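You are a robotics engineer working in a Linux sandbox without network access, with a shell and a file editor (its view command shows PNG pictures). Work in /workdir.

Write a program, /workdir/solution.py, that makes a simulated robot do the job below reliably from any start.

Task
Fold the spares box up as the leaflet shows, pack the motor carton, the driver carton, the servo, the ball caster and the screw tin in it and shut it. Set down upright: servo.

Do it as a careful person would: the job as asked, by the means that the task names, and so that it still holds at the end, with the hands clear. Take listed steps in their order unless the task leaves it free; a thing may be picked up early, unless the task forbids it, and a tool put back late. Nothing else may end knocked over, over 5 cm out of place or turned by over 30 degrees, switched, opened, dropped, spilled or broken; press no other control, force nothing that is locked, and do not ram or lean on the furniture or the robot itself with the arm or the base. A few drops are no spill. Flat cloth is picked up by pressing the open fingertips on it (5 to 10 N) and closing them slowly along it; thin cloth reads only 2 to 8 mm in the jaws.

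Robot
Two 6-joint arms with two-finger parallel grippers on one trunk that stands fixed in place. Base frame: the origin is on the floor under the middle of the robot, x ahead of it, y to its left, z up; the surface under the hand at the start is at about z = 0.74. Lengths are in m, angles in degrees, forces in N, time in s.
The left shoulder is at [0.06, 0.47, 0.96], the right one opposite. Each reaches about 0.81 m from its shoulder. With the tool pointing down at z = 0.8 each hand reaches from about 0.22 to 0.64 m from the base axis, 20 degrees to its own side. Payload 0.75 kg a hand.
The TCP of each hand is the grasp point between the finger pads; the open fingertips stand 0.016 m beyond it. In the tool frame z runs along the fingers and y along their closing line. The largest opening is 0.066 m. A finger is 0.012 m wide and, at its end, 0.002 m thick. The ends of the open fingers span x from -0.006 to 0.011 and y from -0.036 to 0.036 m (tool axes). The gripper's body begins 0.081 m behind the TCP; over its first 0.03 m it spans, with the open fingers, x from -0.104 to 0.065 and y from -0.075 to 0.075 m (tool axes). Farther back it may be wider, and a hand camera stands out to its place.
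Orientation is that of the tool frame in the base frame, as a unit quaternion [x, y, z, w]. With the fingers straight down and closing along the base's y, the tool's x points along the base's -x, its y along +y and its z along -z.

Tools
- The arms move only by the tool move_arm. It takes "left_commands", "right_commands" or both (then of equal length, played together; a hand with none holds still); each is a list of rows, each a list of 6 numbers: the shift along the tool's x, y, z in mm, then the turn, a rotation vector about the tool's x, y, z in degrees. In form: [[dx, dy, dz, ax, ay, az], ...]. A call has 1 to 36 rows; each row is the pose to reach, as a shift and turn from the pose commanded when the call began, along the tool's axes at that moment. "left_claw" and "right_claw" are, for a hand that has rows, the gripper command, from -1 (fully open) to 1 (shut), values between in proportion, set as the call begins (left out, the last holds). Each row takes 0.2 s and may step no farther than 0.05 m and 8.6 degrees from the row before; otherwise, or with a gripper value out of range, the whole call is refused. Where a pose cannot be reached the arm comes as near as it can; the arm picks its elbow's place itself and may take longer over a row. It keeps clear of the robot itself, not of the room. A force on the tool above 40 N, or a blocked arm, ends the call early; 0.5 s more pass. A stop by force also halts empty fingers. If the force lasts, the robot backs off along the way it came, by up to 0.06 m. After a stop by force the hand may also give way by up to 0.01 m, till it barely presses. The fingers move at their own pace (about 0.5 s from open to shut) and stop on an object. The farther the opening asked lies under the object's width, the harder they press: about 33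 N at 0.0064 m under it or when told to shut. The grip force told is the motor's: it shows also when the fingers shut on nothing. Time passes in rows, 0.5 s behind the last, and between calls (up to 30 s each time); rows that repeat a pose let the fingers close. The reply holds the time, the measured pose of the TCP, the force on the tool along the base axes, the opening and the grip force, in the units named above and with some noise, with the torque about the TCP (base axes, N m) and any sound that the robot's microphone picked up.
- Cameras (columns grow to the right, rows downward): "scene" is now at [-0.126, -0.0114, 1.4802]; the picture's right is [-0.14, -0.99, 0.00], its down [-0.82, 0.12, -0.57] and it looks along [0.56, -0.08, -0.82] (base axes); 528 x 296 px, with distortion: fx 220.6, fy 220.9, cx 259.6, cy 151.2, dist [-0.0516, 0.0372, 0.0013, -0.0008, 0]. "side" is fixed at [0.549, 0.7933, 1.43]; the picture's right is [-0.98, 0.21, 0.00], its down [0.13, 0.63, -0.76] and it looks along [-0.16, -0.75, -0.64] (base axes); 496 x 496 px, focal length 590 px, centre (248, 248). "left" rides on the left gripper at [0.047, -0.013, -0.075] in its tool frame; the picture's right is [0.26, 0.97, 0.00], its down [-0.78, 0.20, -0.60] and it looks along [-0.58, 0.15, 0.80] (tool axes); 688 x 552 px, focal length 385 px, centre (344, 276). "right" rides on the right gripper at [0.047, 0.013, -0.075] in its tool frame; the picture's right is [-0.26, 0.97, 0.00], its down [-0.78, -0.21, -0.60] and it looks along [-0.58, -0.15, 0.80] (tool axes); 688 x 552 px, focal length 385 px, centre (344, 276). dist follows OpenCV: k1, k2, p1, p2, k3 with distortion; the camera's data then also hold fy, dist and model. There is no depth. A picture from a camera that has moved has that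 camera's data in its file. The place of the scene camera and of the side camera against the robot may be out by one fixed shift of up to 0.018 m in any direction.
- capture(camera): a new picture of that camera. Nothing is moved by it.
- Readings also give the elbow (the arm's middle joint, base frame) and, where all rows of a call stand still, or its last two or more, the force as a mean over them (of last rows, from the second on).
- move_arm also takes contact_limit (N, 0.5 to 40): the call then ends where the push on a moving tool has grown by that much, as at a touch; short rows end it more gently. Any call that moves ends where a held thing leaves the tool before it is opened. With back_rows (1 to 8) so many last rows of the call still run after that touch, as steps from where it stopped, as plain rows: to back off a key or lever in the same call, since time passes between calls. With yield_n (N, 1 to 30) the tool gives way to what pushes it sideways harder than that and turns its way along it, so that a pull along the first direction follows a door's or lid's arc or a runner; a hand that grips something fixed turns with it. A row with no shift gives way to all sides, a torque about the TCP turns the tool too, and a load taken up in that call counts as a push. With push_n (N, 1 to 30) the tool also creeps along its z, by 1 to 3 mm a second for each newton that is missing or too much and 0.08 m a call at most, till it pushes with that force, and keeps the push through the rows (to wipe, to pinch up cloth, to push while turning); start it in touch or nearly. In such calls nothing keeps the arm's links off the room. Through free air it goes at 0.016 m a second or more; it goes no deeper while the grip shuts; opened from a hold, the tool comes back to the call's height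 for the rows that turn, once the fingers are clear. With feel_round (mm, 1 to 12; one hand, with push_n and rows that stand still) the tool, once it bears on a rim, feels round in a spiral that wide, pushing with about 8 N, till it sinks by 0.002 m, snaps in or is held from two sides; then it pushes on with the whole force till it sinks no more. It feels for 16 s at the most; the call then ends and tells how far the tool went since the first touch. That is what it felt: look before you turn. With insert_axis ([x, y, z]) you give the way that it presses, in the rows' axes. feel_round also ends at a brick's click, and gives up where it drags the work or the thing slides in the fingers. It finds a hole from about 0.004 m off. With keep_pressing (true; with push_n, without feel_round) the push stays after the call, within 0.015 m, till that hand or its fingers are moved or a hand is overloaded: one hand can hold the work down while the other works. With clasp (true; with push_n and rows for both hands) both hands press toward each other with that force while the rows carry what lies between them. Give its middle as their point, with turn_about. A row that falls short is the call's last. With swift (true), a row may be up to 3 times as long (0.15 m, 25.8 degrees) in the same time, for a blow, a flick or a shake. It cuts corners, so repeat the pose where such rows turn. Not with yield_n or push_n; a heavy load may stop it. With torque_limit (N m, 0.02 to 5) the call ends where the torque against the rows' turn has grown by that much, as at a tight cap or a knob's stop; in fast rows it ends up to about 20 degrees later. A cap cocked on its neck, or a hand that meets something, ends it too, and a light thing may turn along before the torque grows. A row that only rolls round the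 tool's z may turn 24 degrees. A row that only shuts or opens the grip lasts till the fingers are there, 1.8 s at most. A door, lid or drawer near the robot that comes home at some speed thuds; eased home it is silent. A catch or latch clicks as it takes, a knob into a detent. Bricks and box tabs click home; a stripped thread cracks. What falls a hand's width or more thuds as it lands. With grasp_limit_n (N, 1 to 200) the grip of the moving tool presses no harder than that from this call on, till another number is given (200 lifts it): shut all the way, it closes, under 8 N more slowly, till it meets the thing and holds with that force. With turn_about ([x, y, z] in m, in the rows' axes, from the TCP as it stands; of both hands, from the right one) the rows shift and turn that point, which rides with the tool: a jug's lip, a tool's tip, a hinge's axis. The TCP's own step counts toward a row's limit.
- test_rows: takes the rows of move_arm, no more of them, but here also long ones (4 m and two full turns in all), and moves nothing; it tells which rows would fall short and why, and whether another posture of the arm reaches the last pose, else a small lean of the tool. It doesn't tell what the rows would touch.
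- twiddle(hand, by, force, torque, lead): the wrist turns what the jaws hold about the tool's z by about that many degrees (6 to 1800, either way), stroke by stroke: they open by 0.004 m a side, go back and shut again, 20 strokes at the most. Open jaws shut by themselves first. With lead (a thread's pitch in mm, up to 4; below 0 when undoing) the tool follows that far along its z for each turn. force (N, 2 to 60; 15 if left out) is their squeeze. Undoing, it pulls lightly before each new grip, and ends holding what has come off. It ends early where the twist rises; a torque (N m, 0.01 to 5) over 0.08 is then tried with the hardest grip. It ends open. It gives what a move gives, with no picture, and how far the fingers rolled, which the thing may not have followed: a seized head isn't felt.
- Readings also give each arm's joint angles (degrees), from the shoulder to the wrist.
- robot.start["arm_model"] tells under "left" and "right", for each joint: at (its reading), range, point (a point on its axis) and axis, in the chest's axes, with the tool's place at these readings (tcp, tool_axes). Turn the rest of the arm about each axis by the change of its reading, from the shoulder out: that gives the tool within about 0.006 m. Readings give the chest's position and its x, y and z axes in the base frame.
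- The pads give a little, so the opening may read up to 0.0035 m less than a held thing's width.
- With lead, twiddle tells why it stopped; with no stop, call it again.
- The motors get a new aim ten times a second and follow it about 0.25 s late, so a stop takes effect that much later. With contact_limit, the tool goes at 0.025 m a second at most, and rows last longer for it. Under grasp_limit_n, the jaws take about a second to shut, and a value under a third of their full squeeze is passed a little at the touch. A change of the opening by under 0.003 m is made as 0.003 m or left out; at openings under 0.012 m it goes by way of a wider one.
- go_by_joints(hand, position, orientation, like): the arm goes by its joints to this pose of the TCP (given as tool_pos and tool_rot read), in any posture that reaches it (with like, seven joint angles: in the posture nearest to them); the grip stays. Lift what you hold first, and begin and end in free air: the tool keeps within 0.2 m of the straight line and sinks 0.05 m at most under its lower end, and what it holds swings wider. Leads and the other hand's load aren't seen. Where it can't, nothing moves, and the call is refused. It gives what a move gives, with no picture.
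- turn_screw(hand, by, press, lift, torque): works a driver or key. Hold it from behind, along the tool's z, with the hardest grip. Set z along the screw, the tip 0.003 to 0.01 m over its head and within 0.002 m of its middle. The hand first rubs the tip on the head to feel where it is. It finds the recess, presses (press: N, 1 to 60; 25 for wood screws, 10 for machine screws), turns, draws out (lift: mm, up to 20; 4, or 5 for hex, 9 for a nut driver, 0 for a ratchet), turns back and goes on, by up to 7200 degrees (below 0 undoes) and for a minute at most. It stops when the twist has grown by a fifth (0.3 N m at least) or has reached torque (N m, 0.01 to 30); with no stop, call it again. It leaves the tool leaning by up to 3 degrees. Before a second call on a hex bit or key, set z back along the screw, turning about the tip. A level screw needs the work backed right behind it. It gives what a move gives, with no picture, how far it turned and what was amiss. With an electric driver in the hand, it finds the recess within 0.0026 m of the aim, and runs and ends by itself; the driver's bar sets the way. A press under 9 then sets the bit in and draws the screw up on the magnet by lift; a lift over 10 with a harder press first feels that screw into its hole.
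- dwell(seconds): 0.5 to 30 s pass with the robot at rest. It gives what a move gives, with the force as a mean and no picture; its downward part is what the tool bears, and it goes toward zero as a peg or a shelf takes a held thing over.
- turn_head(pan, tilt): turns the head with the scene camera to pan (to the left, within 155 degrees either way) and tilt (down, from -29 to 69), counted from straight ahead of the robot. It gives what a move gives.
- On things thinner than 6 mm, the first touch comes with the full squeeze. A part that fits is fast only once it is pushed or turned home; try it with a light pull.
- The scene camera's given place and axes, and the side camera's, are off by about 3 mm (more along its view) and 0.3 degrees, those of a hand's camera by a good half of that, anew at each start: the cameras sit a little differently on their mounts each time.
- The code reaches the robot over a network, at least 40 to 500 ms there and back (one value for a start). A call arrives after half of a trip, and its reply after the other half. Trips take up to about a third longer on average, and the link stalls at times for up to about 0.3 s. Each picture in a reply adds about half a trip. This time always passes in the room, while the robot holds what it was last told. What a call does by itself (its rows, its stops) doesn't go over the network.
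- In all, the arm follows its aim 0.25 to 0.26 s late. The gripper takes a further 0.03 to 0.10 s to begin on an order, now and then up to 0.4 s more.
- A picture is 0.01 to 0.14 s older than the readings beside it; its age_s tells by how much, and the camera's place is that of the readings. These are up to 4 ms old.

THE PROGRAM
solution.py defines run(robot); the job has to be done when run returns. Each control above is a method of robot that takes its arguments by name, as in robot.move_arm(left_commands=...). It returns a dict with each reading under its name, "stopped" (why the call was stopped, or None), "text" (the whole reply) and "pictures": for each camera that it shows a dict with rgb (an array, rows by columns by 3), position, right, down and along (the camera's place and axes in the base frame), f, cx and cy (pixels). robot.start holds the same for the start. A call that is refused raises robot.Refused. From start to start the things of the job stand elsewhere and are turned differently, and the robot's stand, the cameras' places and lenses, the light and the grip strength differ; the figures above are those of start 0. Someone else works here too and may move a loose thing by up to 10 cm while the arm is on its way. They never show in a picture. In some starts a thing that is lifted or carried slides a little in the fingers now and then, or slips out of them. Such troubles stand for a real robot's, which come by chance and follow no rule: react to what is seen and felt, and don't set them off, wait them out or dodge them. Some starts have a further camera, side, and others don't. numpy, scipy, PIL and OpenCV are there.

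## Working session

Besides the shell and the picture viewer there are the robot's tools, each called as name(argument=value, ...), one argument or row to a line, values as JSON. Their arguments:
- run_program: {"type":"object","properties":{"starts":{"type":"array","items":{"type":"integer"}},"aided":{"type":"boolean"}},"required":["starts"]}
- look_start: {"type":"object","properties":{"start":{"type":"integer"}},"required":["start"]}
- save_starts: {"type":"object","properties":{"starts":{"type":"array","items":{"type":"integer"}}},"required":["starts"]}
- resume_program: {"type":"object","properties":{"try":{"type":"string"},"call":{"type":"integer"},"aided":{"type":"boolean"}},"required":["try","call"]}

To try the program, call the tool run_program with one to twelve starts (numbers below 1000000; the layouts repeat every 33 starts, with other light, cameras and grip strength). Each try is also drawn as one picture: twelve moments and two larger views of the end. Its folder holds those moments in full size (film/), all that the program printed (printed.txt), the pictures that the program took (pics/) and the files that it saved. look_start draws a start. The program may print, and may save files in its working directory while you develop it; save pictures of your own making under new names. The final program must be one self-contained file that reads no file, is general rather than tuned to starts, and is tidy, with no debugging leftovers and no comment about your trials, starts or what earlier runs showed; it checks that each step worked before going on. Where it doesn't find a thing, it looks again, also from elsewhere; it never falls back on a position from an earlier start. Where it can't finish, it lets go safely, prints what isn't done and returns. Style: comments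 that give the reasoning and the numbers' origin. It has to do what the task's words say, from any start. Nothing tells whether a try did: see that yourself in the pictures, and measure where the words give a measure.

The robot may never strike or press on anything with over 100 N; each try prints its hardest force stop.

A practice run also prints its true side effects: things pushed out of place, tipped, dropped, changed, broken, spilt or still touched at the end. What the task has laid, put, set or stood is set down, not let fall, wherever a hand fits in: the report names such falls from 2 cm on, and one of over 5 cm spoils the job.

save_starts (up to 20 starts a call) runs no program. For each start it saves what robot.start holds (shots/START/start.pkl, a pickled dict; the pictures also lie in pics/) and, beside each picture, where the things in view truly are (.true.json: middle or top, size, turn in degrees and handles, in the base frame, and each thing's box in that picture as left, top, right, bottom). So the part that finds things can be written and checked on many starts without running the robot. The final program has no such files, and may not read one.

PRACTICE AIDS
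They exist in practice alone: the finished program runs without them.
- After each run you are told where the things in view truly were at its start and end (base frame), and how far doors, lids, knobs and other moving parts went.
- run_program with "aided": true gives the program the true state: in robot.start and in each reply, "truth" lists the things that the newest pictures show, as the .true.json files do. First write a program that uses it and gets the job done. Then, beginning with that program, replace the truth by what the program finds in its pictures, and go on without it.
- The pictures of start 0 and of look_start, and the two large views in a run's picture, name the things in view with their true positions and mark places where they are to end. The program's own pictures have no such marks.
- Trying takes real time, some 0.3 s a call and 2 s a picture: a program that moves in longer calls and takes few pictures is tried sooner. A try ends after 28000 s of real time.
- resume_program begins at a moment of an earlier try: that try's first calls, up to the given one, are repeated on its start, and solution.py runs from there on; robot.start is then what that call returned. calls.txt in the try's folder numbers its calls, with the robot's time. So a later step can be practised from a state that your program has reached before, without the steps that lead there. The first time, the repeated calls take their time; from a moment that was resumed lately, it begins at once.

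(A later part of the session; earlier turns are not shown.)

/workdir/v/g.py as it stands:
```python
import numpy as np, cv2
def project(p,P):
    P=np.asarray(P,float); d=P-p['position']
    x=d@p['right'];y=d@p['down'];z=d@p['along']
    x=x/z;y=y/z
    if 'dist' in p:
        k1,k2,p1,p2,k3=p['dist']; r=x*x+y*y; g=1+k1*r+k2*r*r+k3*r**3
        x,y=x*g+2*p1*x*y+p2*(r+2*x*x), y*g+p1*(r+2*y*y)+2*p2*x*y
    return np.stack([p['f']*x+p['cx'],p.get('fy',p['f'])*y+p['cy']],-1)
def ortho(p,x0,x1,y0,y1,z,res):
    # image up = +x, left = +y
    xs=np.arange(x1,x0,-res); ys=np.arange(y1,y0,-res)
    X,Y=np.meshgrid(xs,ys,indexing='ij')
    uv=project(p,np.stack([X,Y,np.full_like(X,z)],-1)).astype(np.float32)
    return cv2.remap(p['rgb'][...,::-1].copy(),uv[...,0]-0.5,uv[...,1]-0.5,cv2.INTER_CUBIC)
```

View /workdir/v/a.png

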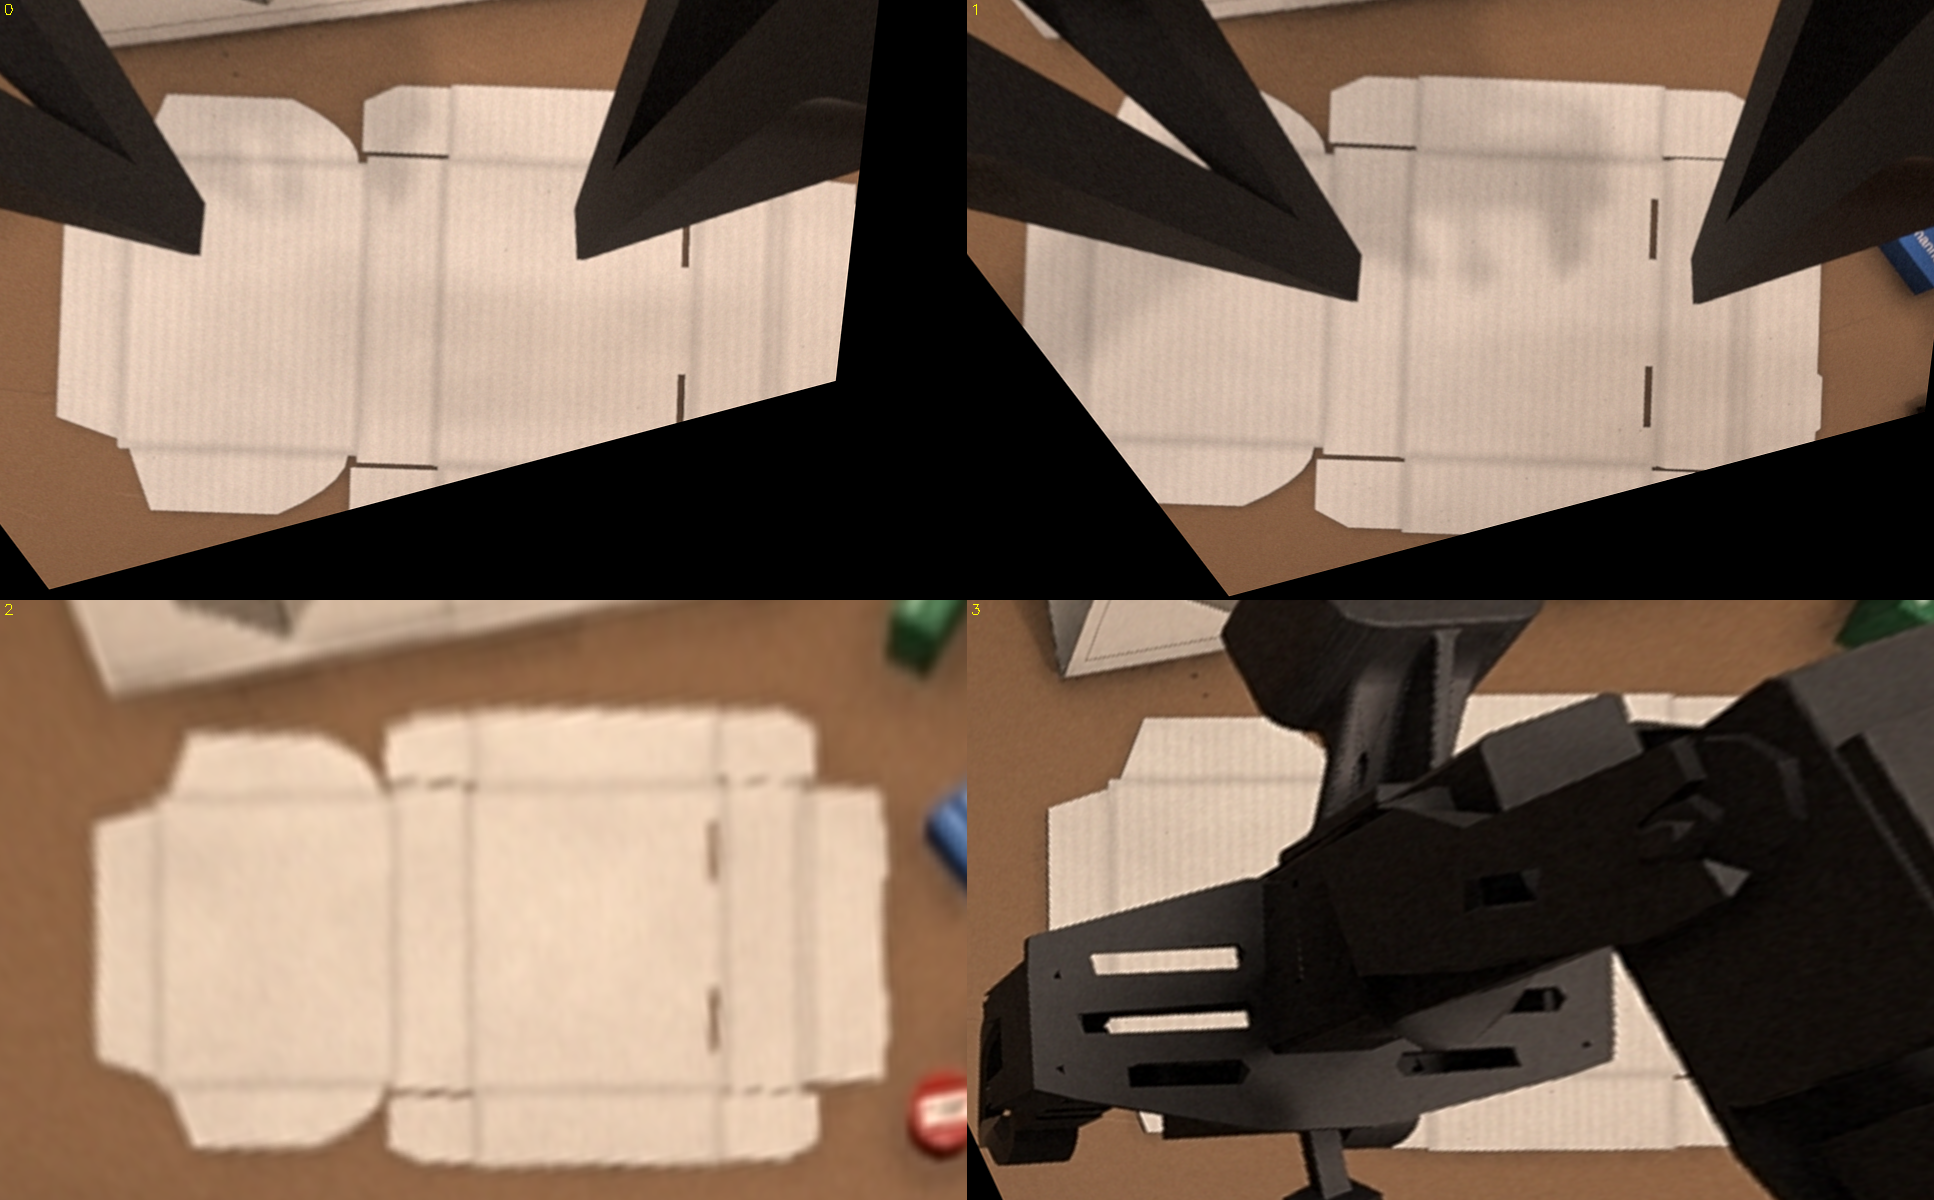

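```bash
cd /workdir; pip list 2>/dev/null | head -40; which gcc g++ clang; cat > v/flat.py <<'EOF'
import numpy as np, cv2
from scipy.spatial.transform import Rotation as Rot
from g import project
HALF=np.array([(0,-172),(33,-172),(35,-175),(67,-175),(69,-172),(88,-172),(88,-128),(91.5,-122),(92,-131),(126,-131),(135.5,-111),(135.5,-73.5),(137.5,-73.5),(137.5,73.5),(136,73.5),(136,106),(126,126),(94,126),(88,127),(100,132),(113,146),(124,168),(124,245),(87,259),(87,265),(82,265),(70,302),(0,302)],float)/1000
def outline(half=None):
    h=HALF if half is None else half
    return np.vstack([h[1:-1],(h[1:-1]*[-1,1])[::-1]])
def samples(poly,step=0.004):
    P=[];N=[];I=[]
    for i,(a,b) in enumerate(zip(poly,np.roll(poly,-1,0))):
        L=np.linalg.norm(b-a)
        if L<0.008: continue
        n=int(L/step); t=(b-a)/L
        for s in np.linspace(0.002,L-0.002,max(n,2)):
            P.append(a+t*s);N.append([t[1],-t[0]]);I.append(i)
    return np.array(P),np.array(N),np.array(I)
def T_of(p):
    T=np.eye(4);R=np.stack([p['right'],p['down'],p['along']],1);u,_,vt=np.linalg.svd(R);T[:3,:3]=u@vt;T[:3,3]=p['position'];return T
def with_T(p,T):
    q=dict(p);q['right'],q['down'],q['along']=T[:3,0],T[:3,1],T[:3,2];q['position']=T[:3,3];return q
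def box_T(x,y,yaw,z=0.74):
    T=np.eye(4);T[:3,:3]=Rot.from_euler('z',yaw,degrees=True).as_matrix();T[:3,3]=x,y,z;return T
def samp(img,uv):
    return cv2.remap(img,(uv[...,0]-0.5).astype(np.float32),(uv[...,1]-0.5).astype(np.float32),cv2.INTER_LINEAR,borderValue=np.nan if img.ndim==2 else (np.nan,)*3)
def fit(p,T,ranges=(45,30,20,12,8,5,3,3),th=0.0026,prior=(0.01,0.06),poly=None):
    """T: camera in the box frame"""
    P,N,I=samples(outline() if poly is None else poly)
    img=np.log(cv2.GaussianBlur(p['rgb'].astype(np.float32),(0,0),0.8)+8)
    lin=cv2.GaussianBlur(p['rgb'].astype(np.float32),(0,0),0.7)
    T0=T.copy()
    for rg in ranges:
        facing=((T[:2,3]-P)*N).sum(1)>0
        z=np.where(facing,th*0.5,th)
        P3=np.c_[P,z];N3=np.c_[N,0*z]
        q=with_T(p,T);uv=project(q,P3);t=project(q,P3+1e-3*np.c_[-N[:,1],N[:,0],0*z])-uv
        n=np.c_[t[:,1],-t[:,0]];n/=np.linalg.norm(n,axis=1)[:,None]
        n*=np.sign((n*(project(q,P3+1e-3*N3)-uv)).sum(1))[:,None]
        s=np.arange(-rg-3,rg+3.01,0.5)
        pr=samp(lin,uv[:,None]+n[:,None]*s[None,:,None])
        b=pr[...,2]
        g=(b[:,4:-8]-b[:,8:-4]); inn=pr[:,:-12];out=pr[:,12:]
        chroma=lambda c:np.log((c[...,0]+5)/(c[...,2]+5))
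        ok=(chroma(out)-chroma(inn)>0.15)&(out[...,0]>0.3*inn[...,0])&(inn[...,2]>1.4*out[...,2])
        g=np.nan_to_num(g); gs=np.where(ok,g,0)
        k=gs.argmax(1);ar=np.arange(len(k));good=(gs[ar,k]>12)&(k>0)&(k<g.shape[1]-1)&((P3-T[:3,3])@T[:3,2]>0.03)
        k=np.clip(k,1,g.shape[1]-2);a,c,d=g[ar,k-1],g[ar,k],g[ar,k+1]
        off=s[6:-6][k]+0.5*np.clip(0.5*(a-d)/np.minimum(a-2*c+d,-1e-6),-1,1)
        tgt=(uv+n*off[:,None])[good];nn=n[good];PP=P3[good]
        if good.sum()<10: return T,0,9,None
        for it in range(4):
            def res(x):
                D=np.eye(4);D[:3,:3]=Rot.from_rotvec(x[3:]).as_matrix();D[:3,3]=x[:3];T2=T@D
                E=np.linalg.inv(T0)@T2
                return np.r_[((project(with_T(p,T2),PP)-tgt)*nn).sum(1),np.r_[E[:3,3]/prior[0],Rot.from_matrix(E[:3,:3]).as_rotvec()/prior[1]]*max(1,rg/2)],T2
            r,_=res(np.zeros(6));J=np.stack([(res(e*1e-5)[0]-r)/1e-5 for e in np.eye(6)],1)
            sc=max(0.6,rg/4);w=1/(1+(r/sc)**2);w[-6:]=1
            H=J.T@(J*w[:,None]);x=-np.linalg.solve(H,J.T@(w*r));r,T=res(x)
    r=r[:-6]
    return T,int((abs(r)<1.2).sum()),float(np.median(abs(r))),dict(I=I[good],r=r,tgt=tgt,cov=np.linalg.inv(H),P=PP)
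def ortho_box(p,T,res=0.0003,z=0.0026,u=(-0.145,0.145),v=(-0.185,0.31)):
    U,V=np.meshgrid(np.arange(u[1],u[0],-res),np.arange(v[1],v[0],-res),indexing='ij')
    return samp(p['rgb'].astype(np.float32),project(with_T(p,T),np.stack([U,V,U*0+z],-1)))
def true_box(things):
    """least squares on the listed pivots, better than the rounded yaw"""
    piv={'inner wall':(0,-.1285),'wall top':(0,-.1215),'front wall':(0,-.0765),'back wall':(0,.0765),'lid':(0,.1217),'lid flap':(0,.265),'left side':(-.0915,0),'right side':(.0915,0)}
    A=[];B=[]
    for t in things:
        n=t['name']
        if n=='spares box': A.append((0,0));B.append(t['centre'][:2]);yaw=t['yaw']
        elif n[11:] in piv: A.append(piv[n[11:]]);B.append(t['pivot'][:2])
    A=np.array(A);B=np.array(B);a=A-A.mean(0);b=B-B.mean(0)
    if np.ptp(A,axis=0).max()>0.1: yaw=np.degrees(np.arctan2((a[:,0]*b[:,1]-a[:,1]*b[:,0]).sum(),(a*b).sum()))
    c=B.mean(0)-Rot.from_euler('z',yaw,degrees=True).apply(np.r_[A.mean(0),0])[:2]
    return box_T(*c,yaw)
EOF
cat > v/avg.py <<'EOF'
import sys;sys.path.insert(0,'v')
from flat import *
import pickle,json,glob
acc=[]
for s in range(33):
    d=pickle.load(open(f'shots/{s}/start.pkl','rb'))
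    B=true_box(json.load(open(f'shots/{s}/pics/000_scene.true.json'))['things'])
    for c in('left','side'):
        p=d['pictures'][c];T0=np.linalg.inv(B)@T_of(p)
        T,n,e,inf=fit(p,T0)
        E=np.linalg.inv(T0)@T
        if s<8: print(s,c,n,round(e,2),(E[:3,3]*1000).round(1),Rot.from_matrix(E[:3,:3]).as_rotvec(degrees=True).round(1))
        if n>120 and c=='left':
            o=ortho_box(p,T); o[~(o.max(-1)>55)]=np.nan
            o=o/np.nanmedian(o[330:630,800:1200],axis=(0,1))*210; acc.append(o.astype(np.float16)); acc.append(o[::-1].astype(np.float16))
print(len(acc))
A=np.array(acc);m=np.zeros(A.shape[1:],np.float32)
for i in range(0,len(m),50): m[i:i+50]=np.nanmedian(A[:,i:i+50].astype(np.float32),0)
np.save('v/avg.npy',m)
EOF
python3 v/avg.py 2>&1 | grep -v Warn
cat > v/show_avg.py <<'EOF'
import sys;sys.path.insert(0,'v')
from flat import *
m=np.nan_to_num(np.load('v/avg.npy'))[:500,:,::-1].clip(0,255).astype(np.uint8).copy()
k=2.3;m=cv2.resize(m,None,fx=k,fy=k,interpolation=cv2.INTER_CUBIC)
px=lambda u,v:(int(((0.31-v)/0.0003+.5)*k),int(((0.145-u)/0.0003+.5)*k))
for v in range(-180,310,10):
    cv2.line(m,px(0.145,v/1e3),px(0.143,v/1e3),(0,255,255),1); 
    if v%20==0: cv2.putText(m,str(v),(px(0,v/1e3)[0]-12,30),0,0.45,(0,255,255),1)
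    for u in range(0,150,10): cv2.circle(m,px(u/1e3,v/1e3),1,(255,0,0),-1)
for u,v in HALF: cv2.circle(m,px(u,v),3,(0,0,255),1)
cv2.imwrite('v/a.png',m[:700,:1900]);cv2.imwrite('v/b.png',m[:,1900:])
EOF
python3 v/show_avg.py
```

```text
0 left 247 0.24 [ 8.6  3.2 -1. ] [1.4 0.2 1. ]
0 side 351 0.25 [11.9 -5.4  1.9] [-0.1 -0.  -0. ]
1 left 266 0.28 [ 6.8 -4.8 -4. ] [ 2.2 -1.5 -2.2]
1 side 348 0.21 [  4.    6.1 -13. ] [ 0.  -0.2  0. ]
2 left 254 0.28 [-6.9 -3.9  3. ] [-0.2  3.3 -5.4]
2 side 341 0.14 [ 2.4  0.6 -1.7] [ 0.   0.6 -0. ]
3 left 124 0.28 [ 1.9  1.7 -0.6] [ 1.9 -0.4 -2.1]
3 side 293 0.15 [-7.4 -2.8 -9.3] [-0.3 -0.3 -0.1]
4 left 251 0.25 [-1.1 -5.8  3.1] [-2.4  0.2 -0.5]
4 side 348 0.2 [-5.8 -4.5  1.9] [-0.1 -0.2  0.3]
5 left 267 0.26 [ 0.1  2.3 -2.3] [-1.4  1.   0.8]
5 side 339 0.12 [  3.5   5.3 -10.4] [ 0.2  0.1 -0.2]
6 left 287 0.26 [7.2 0.8 3.1] [ 0.8 -0.4  3.5]
6 side 347 0.19 [-1.5  3.8 -7.4] [ 0.1 -0.2 -0. ]
7 left 195 0.16 [-6.2 -5.9  2.9] [-4.6  0.2 -0.4]
7 side 344 0.13 [-6.3  6.5 -8.8] [0.1 0.  0.1]
66which: no gcc in (/usr/local/sbin:/usr/local/bin:/usr/sbin:/usr/bin:/sbin:/bin)
which: no g++ in (/usr/local/sbin:/usr/local/bin:/usr/sbin:/usr/bin:/sbin:/bin)
which: no clang in (/usr/local/sbin:/usr/local/bin:/usr/sbin:/usr/bin:/sbin:/bin)
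```

View /workdir/v/a.png

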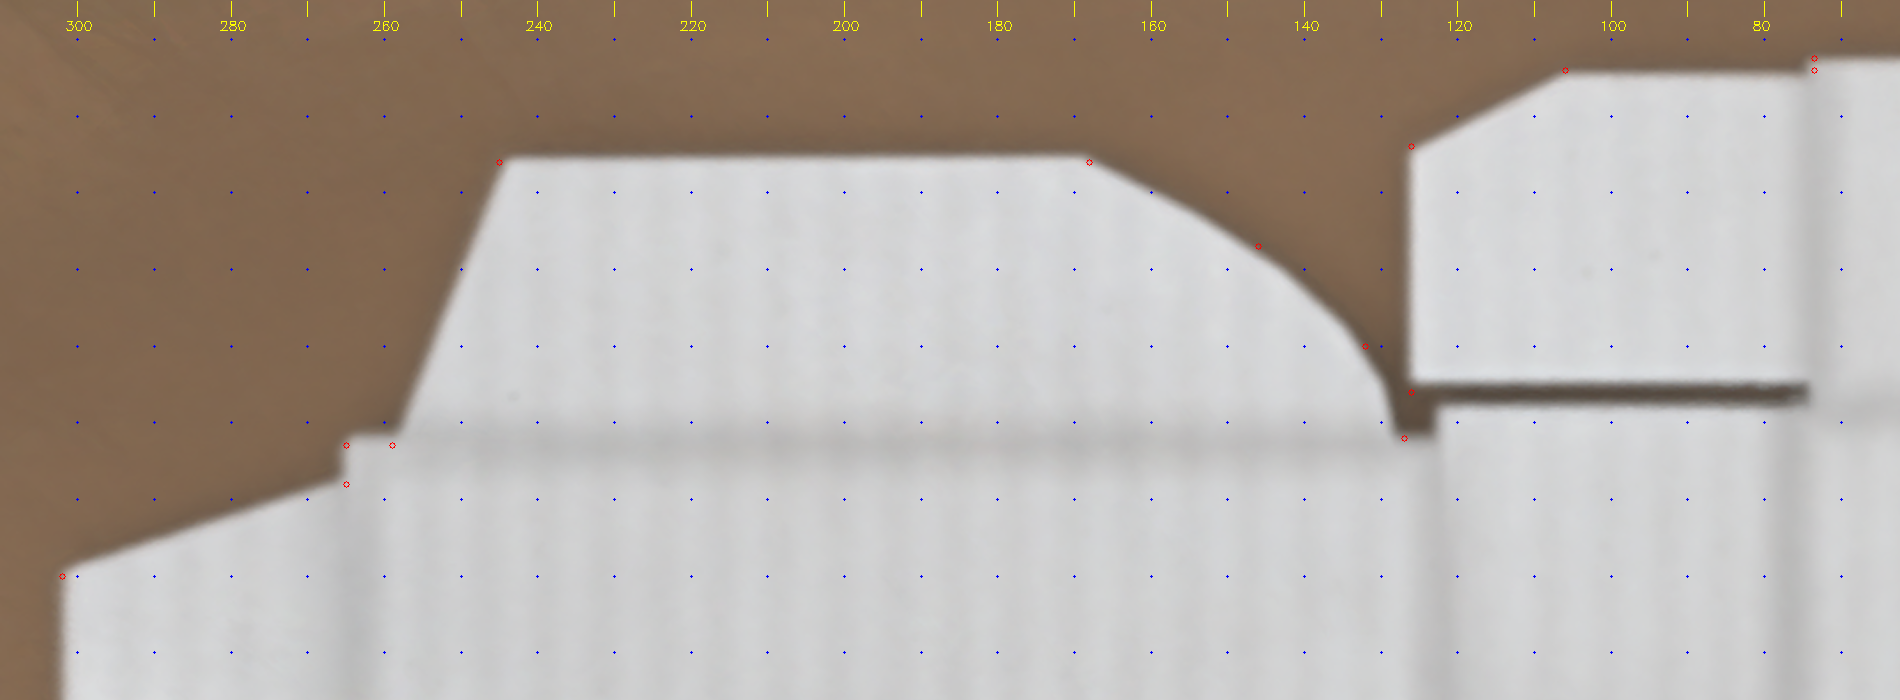

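View /workdir/v/b.png

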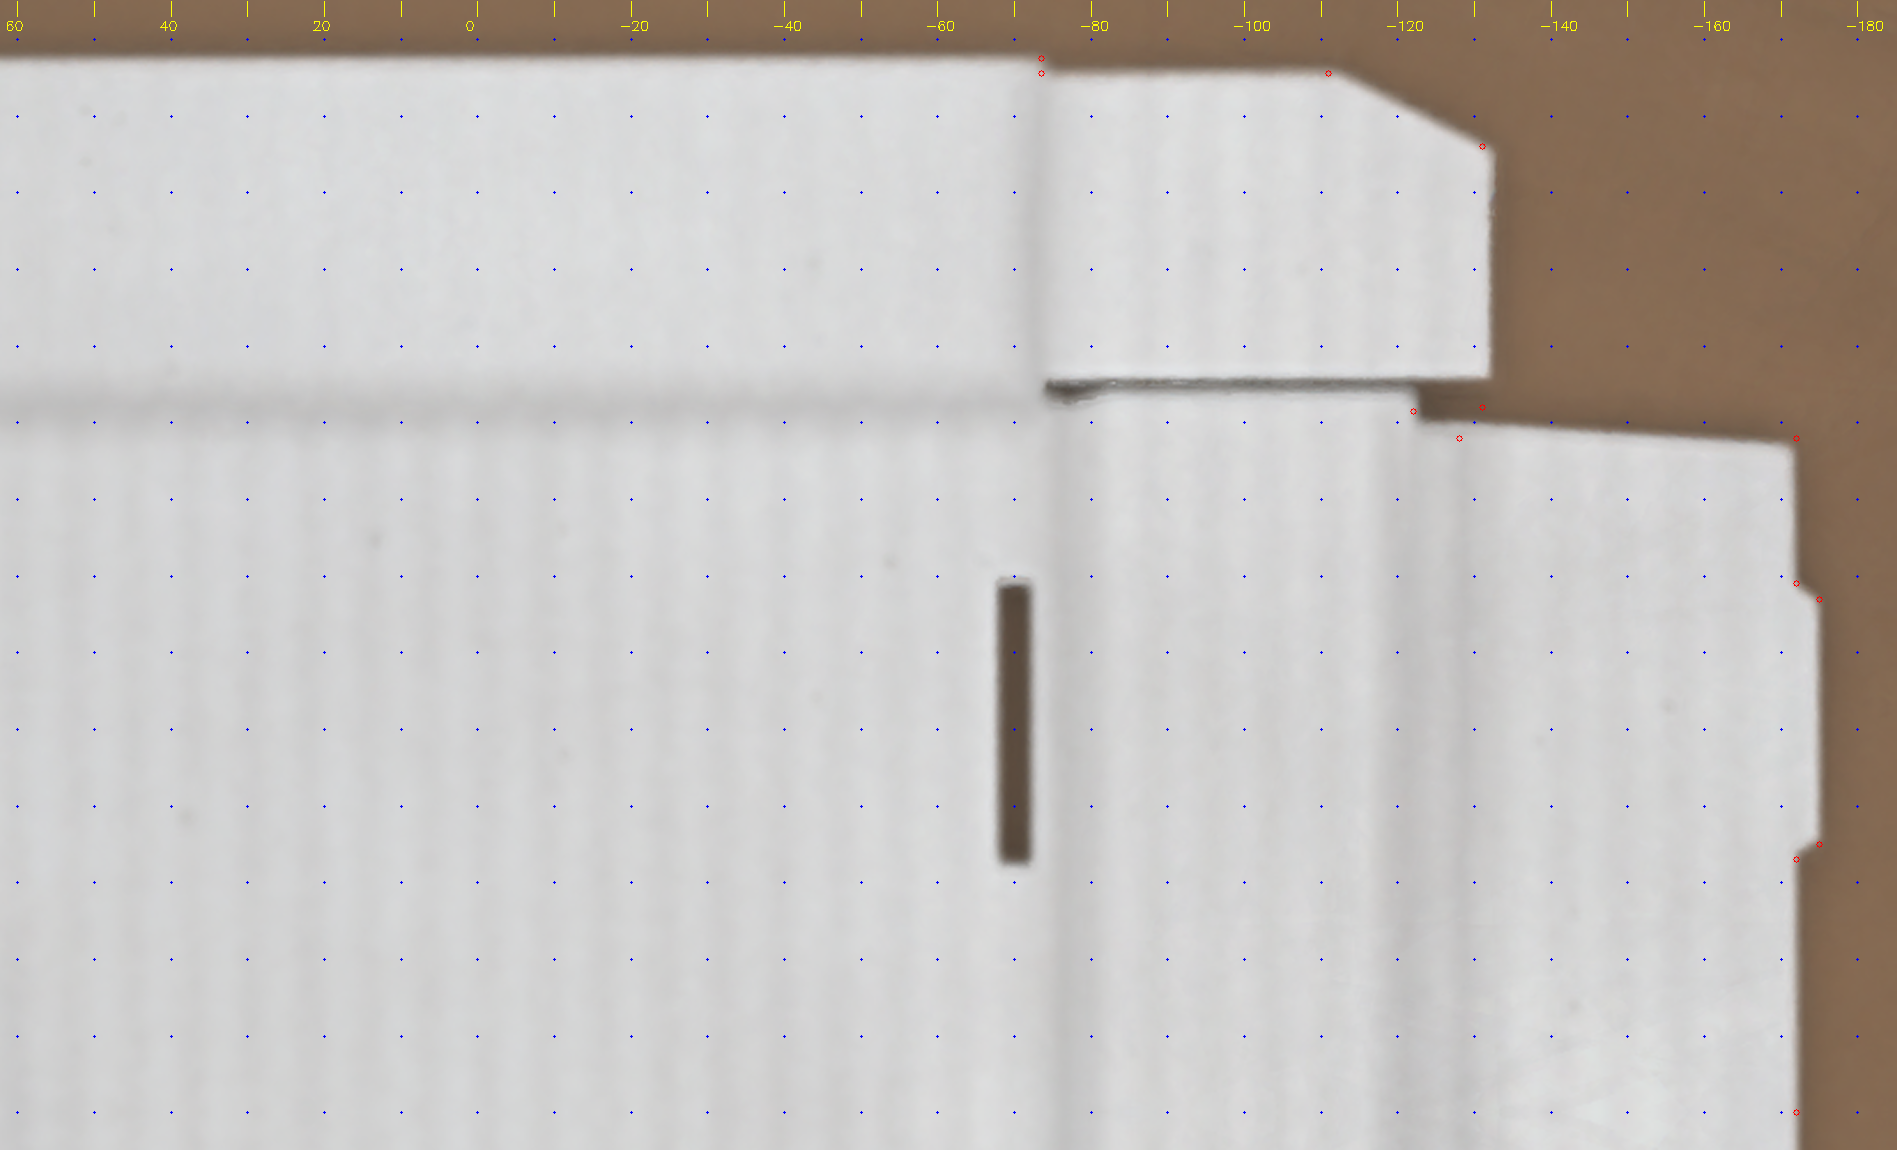

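```bash
cd /workdir; python3 - <<'EOF'
import re
s=open('v/flat.py').read()
s=re.sub(r"HALF=np.array\(.*\n","HALF=np.array([(0,-171.7),(33,-171.7),(35,-175),(67,-175),(69,-171.7),(87.3,-171.7),(89.9,-128.5),(90,-122.5),(95.7,-122.5),(95.7,-132.3),(125.5,-132.3),(136,-112.3),(136,-74.3),(137.5,-74.3),(137.5,74.3),(135.7,74.3),(135.7,106),(125.7,126.2),(95.2,126.2),(88.2,128),(95,129.8),(103,135),(110,143),(117,154),(124.7,167.5),(124.7,243.8),(88.2,258),(88.2,265.3),(82.7,265.3),(70.7,302),(0,302)],float)/1000\n",s)
open('v/flat.py','w').write(s)
EOF
cat > v/kin.py <<'EOF'
import numpy as np
from scipy.spatial.transform import Rotation as Rot
J=[0,1,3,4,5,6]
def rotm(a,t):
    K=np.array([[0,-a[2],a[1]],[a[2],0,-a[0]],[-a[1],a[0],0]]);return np.eye(3)+np.sin(t)*K+(1-np.cos(t))*K@K
class Kin:
    def __init__(s,start,h):
        m=start['arm_model'][h];c=np.array(start['chest position'])
        s.q0=np.radians(m['at'])[J];s.pt=np.array(m['point'])[J]+c;s.ax=np.array(m['axis'])[J];s.ax/=np.linalg.norm(s.ax,axis=1)[:,None]
        s.lim=np.radians(m['range'])[J];s.T0=np.eye(4);s.T0[:3,:3]=Rot.from_matrix(np.array(m['tool_axes']).T).as_matrix();s.T0[:3,3]=m['tcp']+c
    def fk(s,q,full=False):
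        R=np.eye(3);t=np.zeros(3);P=[];A=[]
        for p,a,d in zip(s.pt,s.ax,q-s.q0):
            P.append(R@p+t);A.append(R@a);r=rotm(a,d);t=t+R@(p-r@p);R=R@r
        T=np.eye(4);T[:3,:3]=R@s.T0[:3,:3];T[:3,3]=R@s.T0[:3,3]+t
        if not full: return T
        P=np.array(P);A=np.array(A)
        return T,np.vstack([np.cross(A,T[:3,3]-P).T,A.T]),P
    def ik(s,T,q=None,n=60):
        q=(s.q0 if q is None else q).copy()
        for i in range(n):
            C,Jm,_=s.fk(q,True);e=np.r_[T[:3,3]-C[:3,3],0.2*Rot.from_matrix(T[:3,:3]@C[:3,:3].T).as_rotvec()];Jm[3:]*=0.2
            if np.linalg.norm(e)<1e-4: break
            d=np.linalg.solve(Jm.T@Jm+1e-4*np.eye(6),Jm.T@e);q=np.clip(q+d*min(1,0.4/abs(d).max()),s.lim[:,0],s.lim[:,1])
        return q,np.linalg.norm(e)
def pose_of(r,h):
    T=np.eye(4);T[:3,:3]=Rot.from_quat(r[h+'_tool_rot']).as_matrix();T[:3,3]=r[h+'_tool_pos'];return T
def q_of(r,h): return np.radians(r[h+'_joint angles'])[J]
EOF
cat > solution.py <<'EOF'
import numpy as np, pickle, sys
sys.path.insert(0,'/workdir/v')
from kin import *
from flat import true_box
def run(robot):
    s=robot.start
    cmd={h:pose_of(s,h) for h in('left','right')}
    log=[s]; B=true_box(s['truth']); rng=np.random.default_rng(1)
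    def go(h,T,**k):
        E=np.linalg.inv(cmd[h])@T; d=E[:3,3]; rv=Rot.from_matrix(E[:3,:3]).as_rotvec(degrees=True)
        n=int(max(np.linalg.norm(d)/0.04,np.linalg.norm(rv)/8))+1
        rows=[list(d*1000*(i+1)/n)+list(rv*(i+1)/n) for i in range(n)]
        rows+=[rows[-1]]*2
        r=robot.move_arm(**{h+'_commands':rows},**k)
        cmd[h]=T; r['cmd']=T; r['hand']=h
        return r
    D=Rot.from_quat([0,1,0,0])
    def mk(p,R):
        T=np.eye(4);T[:3,:3]=R.as_matrix();T[:3,3]=p;return T
    go('right',mk([0.3,-0.4,1.0],D))
    for h,sg in(('left',1),('right',-1)):
        K=Kin(s,h); n=0; q=None
        while n<22:
            p=B[:3,3]+[rng.uniform(-.1,.08),rng.uniform(-.12,.12)+0.04*(sg>0),rng.uniform(0.07,0.2)]
            az=np.degrees(np.arctan2(p[1]-0.47*sg,p[0]-0.06))
            R=Rot.from_euler('z',az,degrees=True)*Rot.from_euler('yx',[-rng.uniform(-5,50),rng.uniform(-25,25)],degrees=True)*D*Rot.from_euler('z',rng.uniform(-100,100),degrees=True)
            T=mk(p,R); c=T@[0.047,0,-0.075,1]; a=R.apply([-0.72,0,0.69]);a=R.apply([-0.45,0,0.89])
            if a[2]>-0.4: continue
            hit=np.linalg.inv(B)@np.r_[c[:3]+a*(0.74-c[2])/a[2],1]
            if abs(hit[0])>0.1 or not -0.1<hit[1]<0.2: continue
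            if np.linalg.norm(Rot.from_matrix(cmd[h][:3,:3].T@T[:3,:3]).as_rotvec())>2: continue
            qq,e=K.ik(T,q)
            if e>1e-3 or qq[2]<np.radians(25) or abs(qq[4])<0.25 or abs(qq[3])>1.5: continue
            q=qq;r=go(h,T); r2=robot.capture(camera=h); r['pictures']=r2['pictures']; r['cap']={k:v for k,v in r2.items() if k!='pictures'}; log.append(r); n+=1
            if r['stopped']: print(r['stopped']); break
        go(h,mk([0.3,0.4*sg,1.0],Rot.from_euler('z',-50*sg,degrees=True)*D))
    pickle.dump(log,open('log.pkl','wb'))
EOF
```

```text
(no output)
```

run_program(
  starts=[15,48,81],
  aided=true,
)

```text
start 15: the program ran to its end; ended at 137 s after 91 calls; force stops 0; side effects: none; picture: runs/005_start15/film.png
truly, at the start (base frame, m): spares box middle [0.398, 0.004, 0.741], turned 11.0 degrees; motor carton middle [0.591, -0.226, 0.755], turned -20.0 degrees; spares box inside top [0.398, 0.006, 0.743], turned 11.0 degrees; driver carton middle [0.447, -0.222, 0.749], turned -128.0 degrees; servo middle [0.388, -0.228, 0.755], turned -94.0 degrees; ball caster middle [0.555, -0.151, 0.751], turned -4.0 degrees; screw tin middle [0.309, -0.207, 0.75], turned -152.0 degrees; spares box back wall middle [0.38, 0.102, 0.741], turned to -0.0 degrees (shut 90.0, open 0.0); spares box left side middle [0.286, -0.017, 0.741], turned to 0.0 degrees (shut 90.0, open 0.0); spares box left back ear middle [0.268, 0.08, 0.741], turned to 0.0 degrees (shut 90.0, open 0.0); spares box front wall middle [0.417, -0.093, 0.741], turned to -0.0 degrees (shut 90.0, open 0.0); spares box right side middle [0.511, 0.026, 0.741], turned to 0.0 degrees (shut 90.0, open 0.0); spares box left front ear middle [0.305, -0.117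, 0.741], turned to -0.0 degrees (shut 90.0, open 0.0); spares box lid middle [0.363, 0.194, 0.741], turned to 0.0 degrees (shut 90.0, open 0.0); spares box right back ear middle [0.492, 0.123, 0.741], turned to 0.0 degrees (shut 90.0, open 0.0); spares box wall top middle [0.422, -0.119, 0.741], turned to -0.0 degrees (shut 90.0, open 0.0)
truly, at the end (base frame, m): spares box middle [0.398, 0.004, 0.741], turned 11.0 degrees; motor carton middle [0.591, -0.226, 0.755], turned -20.0 degrees; spares box inside top [0.398, 0.006, 0.743], turned 11.0 degrees; driver carton middle [0.447, -0.222, 0.749], turned -128.0 degrees; servo middle [0.388, -0.228, 0.755], turned -94.0 degrees; ball caster middle [0.555, -0.151, 0.751], turned -4.0 degrees; screw tin middle [0.309, -0.207, 0.75], turned -152.0 degrees; orange plug middle [0.281, -0.375, 0.746], turned -90.0 degrees; yellow plug middle [0.281, -0.42, 0.746], turned -90.0 degrees; red plug middle [0.281, -0.33, 0.746], turned -90.0 degrees; green plug middle [0.281, -0.465, 0.746], turned -90.0 degrees; orange lead middle [0.405, -0.377, 0.743]; yellow lead middle [0.405, -0.422, 0.743]; red lead middle [0.405, -0.332, 0.743]; green lead middle [0.405, -0.467, 0.743]; spares box lid flap middle [0.346, 0.282, 0.741], turned to 0.0 degrees (shut 90.0, open 0.0)
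truly, parts that move: spares box back wall turns from 90 (shut) to 0 (open) degrees: -0 at the start, -0 to -0 on the way, -0 at the end; spares box left side turns from 90 (shut) to 0 (open) degrees: 0 at the start, 0 to 0 on the way, 0 at the end; spares box left back ear turns from 90 (shut) to 0 (open) degrees: 0 at the start, 0 to 0 on the way, 0 at the end; spares box front wall turns from 90 (shut) to 0 (open) degrees: -0 at the start, -0 to -0 on the way, -0 at the end; spares box right side turns from 90 (shut) to 0 (open) degrees: 0 at the start, 0 to 0 on the way, 0 at the end; spares box left front ear turns from 90 (shut) to 0 (open) degrees: -0 at the start, -0 to -0 on the way, -0 at the end; spares box lid turns from 90 (shut) to 0 (open) degrees: 0 at the start, 0 to 0 on the way, 0 at the end; spares box right back ear turns from 90 (shut) to 0 (open) degrees: 0 at the start, 0 to 0 on the way, 0 at the end

start 48: the program ran to its end; ended at 118 s after 91 calls; force stops 0; side effects: none; picture: runs/005_start48/film.png
truly, at the start (base frame, m): spares box middle [0.398, 0.004, 0.741], turned 11.0 degrees; motor carton middle [0.591, -0.226, 0.755], turned -20.0 degrees; spares box inside top [0.398, 0.006, 0.743], turned 11.0 degrees; driver carton middle [0.447, -0.222, 0.749], turned -128.0 degrees; servo middle [0.388, -0.228, 0.755], turned -94.0 degrees; ball caster middle [0.555, -0.151, 0.751], turned -4.0 degrees; screw tin middle [0.309, -0.207, 0.75], turned -152.0 degrees; spares box back wall middle [0.38, 0.102, 0.741], turned to -0.0 degrees (shut 90.0, open 0.0); spares box left back ear middle [0.268, 0.08, 0.741], turned to 0.0 degrees (shut 90.0, open 0.0); spares box left side middle [0.286, -0.017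, 0.741], turned to 0.0 degrees (shut 90.0, open 0.0); red plug middle [0.281, -0.33, 0.746], turned -90.0 degrees; spares box lid middle [0.363, 0.194, 0.741], turned to 0.0 degrees (shut 90.0, open 0.0); red lead middle [0.405, -0.332, 0.743]; orange plug middle [0.281, -0.375, 0.746], turned -90.0 degrees; spares box left lid wing middle [0.26, 0.178, 0.741], turned to 0.0 degrees (shut 90.0, open 0.0); orange lead middle [0.405, -0.377, 0.743]
truly, at the end (base frame, m): spares box middle [0.398, 0.004, 0.741], turned 11.0 degrees; motor carton middle [0.591, -0.226, 0.755], turned -20.0 degrees; spares box inside top [0.398, 0.006, 0.743], turned 11.0 degrees; driver carton middle [0.447, -0.222, 0.749], turned -128.0 degrees; servo middle [0.388, -0.228, 0.755], turned -94.0 degrees; ball caster middle [0.555, -0.151, 0.751], turned -4.0 degrees; screw tin middle [0.309, -0.207, 0.75], turned -152.0 degrees; orange plug middle [0.281, -0.375, 0.746], turned -90.0 degrees; yellow plug middle [0.281, -0.42, 0.746], turned -90.0 degrees; red plug middle [0.281, -0.33, 0.746], turned -90.0 degrees; green plug middle [0.281, -0.465, 0.746], turned -90.0 degrees; orange lead middle [0.405, -0.377, 0.743]; yellow lead middle [0.405, -0.422, 0.743]; red lead middle [0.405, -0.332, 0.743]; green lead middle [0.405, -0.467, 0.743]; spares box lid flap middle [0.346, 0.282, 0.741], turned to 0.0 degrees (shut 90.0, open 0.0)
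truly, parts that move: spares box back wall turns from 90 (shut) to 0 (open) degrees: -0 at the start, -0 to -0 on the way, -0 at the end; spares box left back ear turns from 90 (shut) to 0 (open) degrees: 0 at the start, 0 to 0 on the way, 0 at the end; spares box left side turns from 90 (shut) to 0 (open) degrees: 0 at the start, 0 to 0 on the way, 0 at the end; spares box lid turns from 90 (shut) to 0 (open) degrees: 0 at the start, 0 to 0 on the way, 0 at the end; spares box left lid wing turns from 90 (shut) to 0 (open) degrees: 0 at the start, 0 to 0 on the way, 0 at the end; spares box right back ear turns from 90 (shut) to 0 (open) degrees: 0 at the start, 0 to 0 on the way, 0 at the end; spares box right lid wing turns from 90 (shut) to 0 (open) degrees: 0 at the start, 0 to 0 on the way, 0 at the end; spares box lid flap turns from 90 (shut) to 0 (open) degrees: 0 at the start, 0 to 0 on the way, 0 at the end

start 81: the program ran to its end; ended at 138 s after 91 calls; force stops 0; side effects: none; picture: runs/005_start81/film.png
truly, at the start (base frame, m): spares box middle [0.398, 0.004, 0.741], turned 11.0 degrees; motor carton middle [0.591, -0.226, 0.755], turned -20.0 degrees; spares box inside top [0.398, 0.006, 0.743], turned 11.0 degrees; driver carton middle [0.447, -0.222, 0.749], turned -128.0 degrees; servo middle [0.388, -0.228, 0.755], turned -94.0 degrees; ball caster middle [0.555, -0.151, 0.751], turned -4.0 degrees; screw tin middle [0.309, -0.207, 0.75], turned -152.0 degrees; red lead middle [0.405, -0.332, 0.743]; red plug middle [0.281, -0.33, 0.746], turned -90.0 degrees; orange lead middle [0.405, -0.377, 0.743]; spares box inner wall middle [0.426, -0.144, 0.741], turned to 0.0 degrees (shut 90.0, open 0.0);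 orange plug middle [0.281, -0.375, 0.746], turned -90.0 degrees; spares box left front ear middle [0.305, -0.117, 0.741], turned to -0.0 degrees (shut 90.0, open 0.0); spares box wall top middle [0.422, -0.119, 0.741], turned to -0.0 degrees (shut 90.0, open 0.0); spares box front wall middle [0.417, -0.093, 0.741], turned to -0.0 degrees (shut 90.0, open 0.0); yellow lead middle [0.405, -0.422, 0.743]
truly, at the end (base frame, m): spares box middle [0.398, 0.004, 0.741], turned 11.0 degrees; motor carton middle [0.591, -0.226, 0.755], turned -20.0 degrees; spares box inside top [0.398, 0.006, 0.743], turned 11.0 degrees; driver carton middle [0.447, -0.222, 0.749], turned -128.0 degrees; servo middle [0.388, -0.228, 0.755], turned -94.0 degrees; ball caster middle [0.555, -0.151, 0.751], turned -4.0 degrees; screw tin middle [0.309, -0.207, 0.75], turned -152.0 degrees; orange plug middle [0.281, -0.375, 0.746], turned -90.0 degrees; yellow plug middle [0.281, -0.42, 0.746], turned -90.0 degrees; red plug middle [0.281, -0.33, 0.746], turned -90.0 degrees; green plug middle [0.281, -0.465, 0.746], turned -90.0 degrees; orange lead middle [0.405, -0.377, 0.743]; yellow lead middle [0.405, -0.422, 0.743]; red lead middle [0.405, -0.332, 0.743]; green lead middle [0.405, -0.467, 0.743]; spares box lid flap middle [0.346, 0.282, 0.741], turned to 0.0 degrees (shut 90.0, open 0.0)
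truly, parts that move: spares box inner wall turns from 90 (shut) to 0 (open) degrees: 0 at the start, 0 to 0 on the way, 0 at the end; spares box left front ear turns from 90 (shut) to 0 (open) degrees: -0 at the start, -0 to -0 on the way, -0 at the end; spares box wall top turns from 90 (shut) to 0 (open) degrees: -0 at the start, -0 to -0 on the way, -0 at the end; spares box front wall turns from 90 (shut) to 0 (open) degrees: -0 at the start, -0 to -0 on the way, -0 at the end; spares box left back ear turns from 90 (shut) to 0 (open) degrees: 0 at the start, 0 to 0 on the way, 0 at the end; spares box back wall turns from 90 (shut) to 0 (open) degrees: -0 at the start, -0 to -0 on the way, -0 at the end; spares box lid turns from 90 (shut) to 0 (open) degrees: 0 at the start, 0 to 0 on the way, 0 at the end; spares box left lid wing turns from 90 (shut) to 0 (open) degrees: 0 at the start, 0 to 0 on the way, 0 at the end
```

```bash
cd /workdir; cat > v/cal.py <<'EOF'
import sys;sys.path.insert(0,'v')
from flat import *; from kin import *
import pickle,json
np.set_printoptions(suppress=True,linewidth=200,precision=1)
out={}
for s in (15,48,81):
    L=pickle.load(open(f'runs/005_start{s}/log.pkl','rb'))
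    B=true_box(L[0]['truth']+[t for r in L for t in r['truth']]);D=[]
    for r in L[1:]:
        h=r['hand'];p=r['pictures'][h];Tr=pose_of(r['cap'],h);C=T_of(p);X=np.linalg.inv(Tr)@C
        T,n,e,inf=fit(p,np.linalg.inv(B)@C,ranges=(60,45,30,20,12,8,5,3,3),prior=(0.01,0.08))
        Tt=B@T@np.linalg.inv(X);K=Kin(L[0],h);q=q_of(r['cap'],h);F=K.fk(q)
        dp=(Tt[:3,3]-Tr[:3,3])*1000;dr=Rot.from_matrix(Tt[:3,:3]@Tr[:3,:3].T).as_rotvec(degrees=True)
        dq=np.degrees(K.ik(Tt,q)[0]-q)
        qc=np.degrees(K.ik(r['cmd'],q)[0]-q)
        D.append(dict(h=h,q=q,Tt=Tt,Tr=Tr,n=n,e=e,K=K,inf=inf,X=X,qc=qc,cmd=r['cmd'],F=r[h+'_mean force'],M=r[h+'_moment']))
        if s==15: print(h[0],n,round(e,2),np.degrees(q).round().astype(int),'dp',dp,'dr',Tr[:3,:3].T@dr,'dq',dq,'fk',(F[:3,3]-Tr[:3,3])*1000,'cmd',qc)
    out[s]=D
pickle.dump(out,open('v/cal.pkl','wb'))
EOF
python3 v/cal.py
```

```text
Traceback (most recent call last):
  File "/workdir/v/cal.py", line 10, in <module>
    h=r['hand'];p=r['pictures'][h];Tr=pose_of(r['cap'],h);C=T_of(p);X=np.linalg.inv(Tr)@C
                                      ~~~~~~~^^^^^^^^^^^^
  File "/workdir/v/kin.py", line 27, in pose_of
    T=np.eye(4);T[:3,:3]=Rot.from_quat(r[h+'_tool_rot']).as_matrix();T[:3,3]=r[h+'_tool_pos'];return T
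                                       ~^^^^^^^^^^^^^^^
KeyError: 'left_tool_rot'
```

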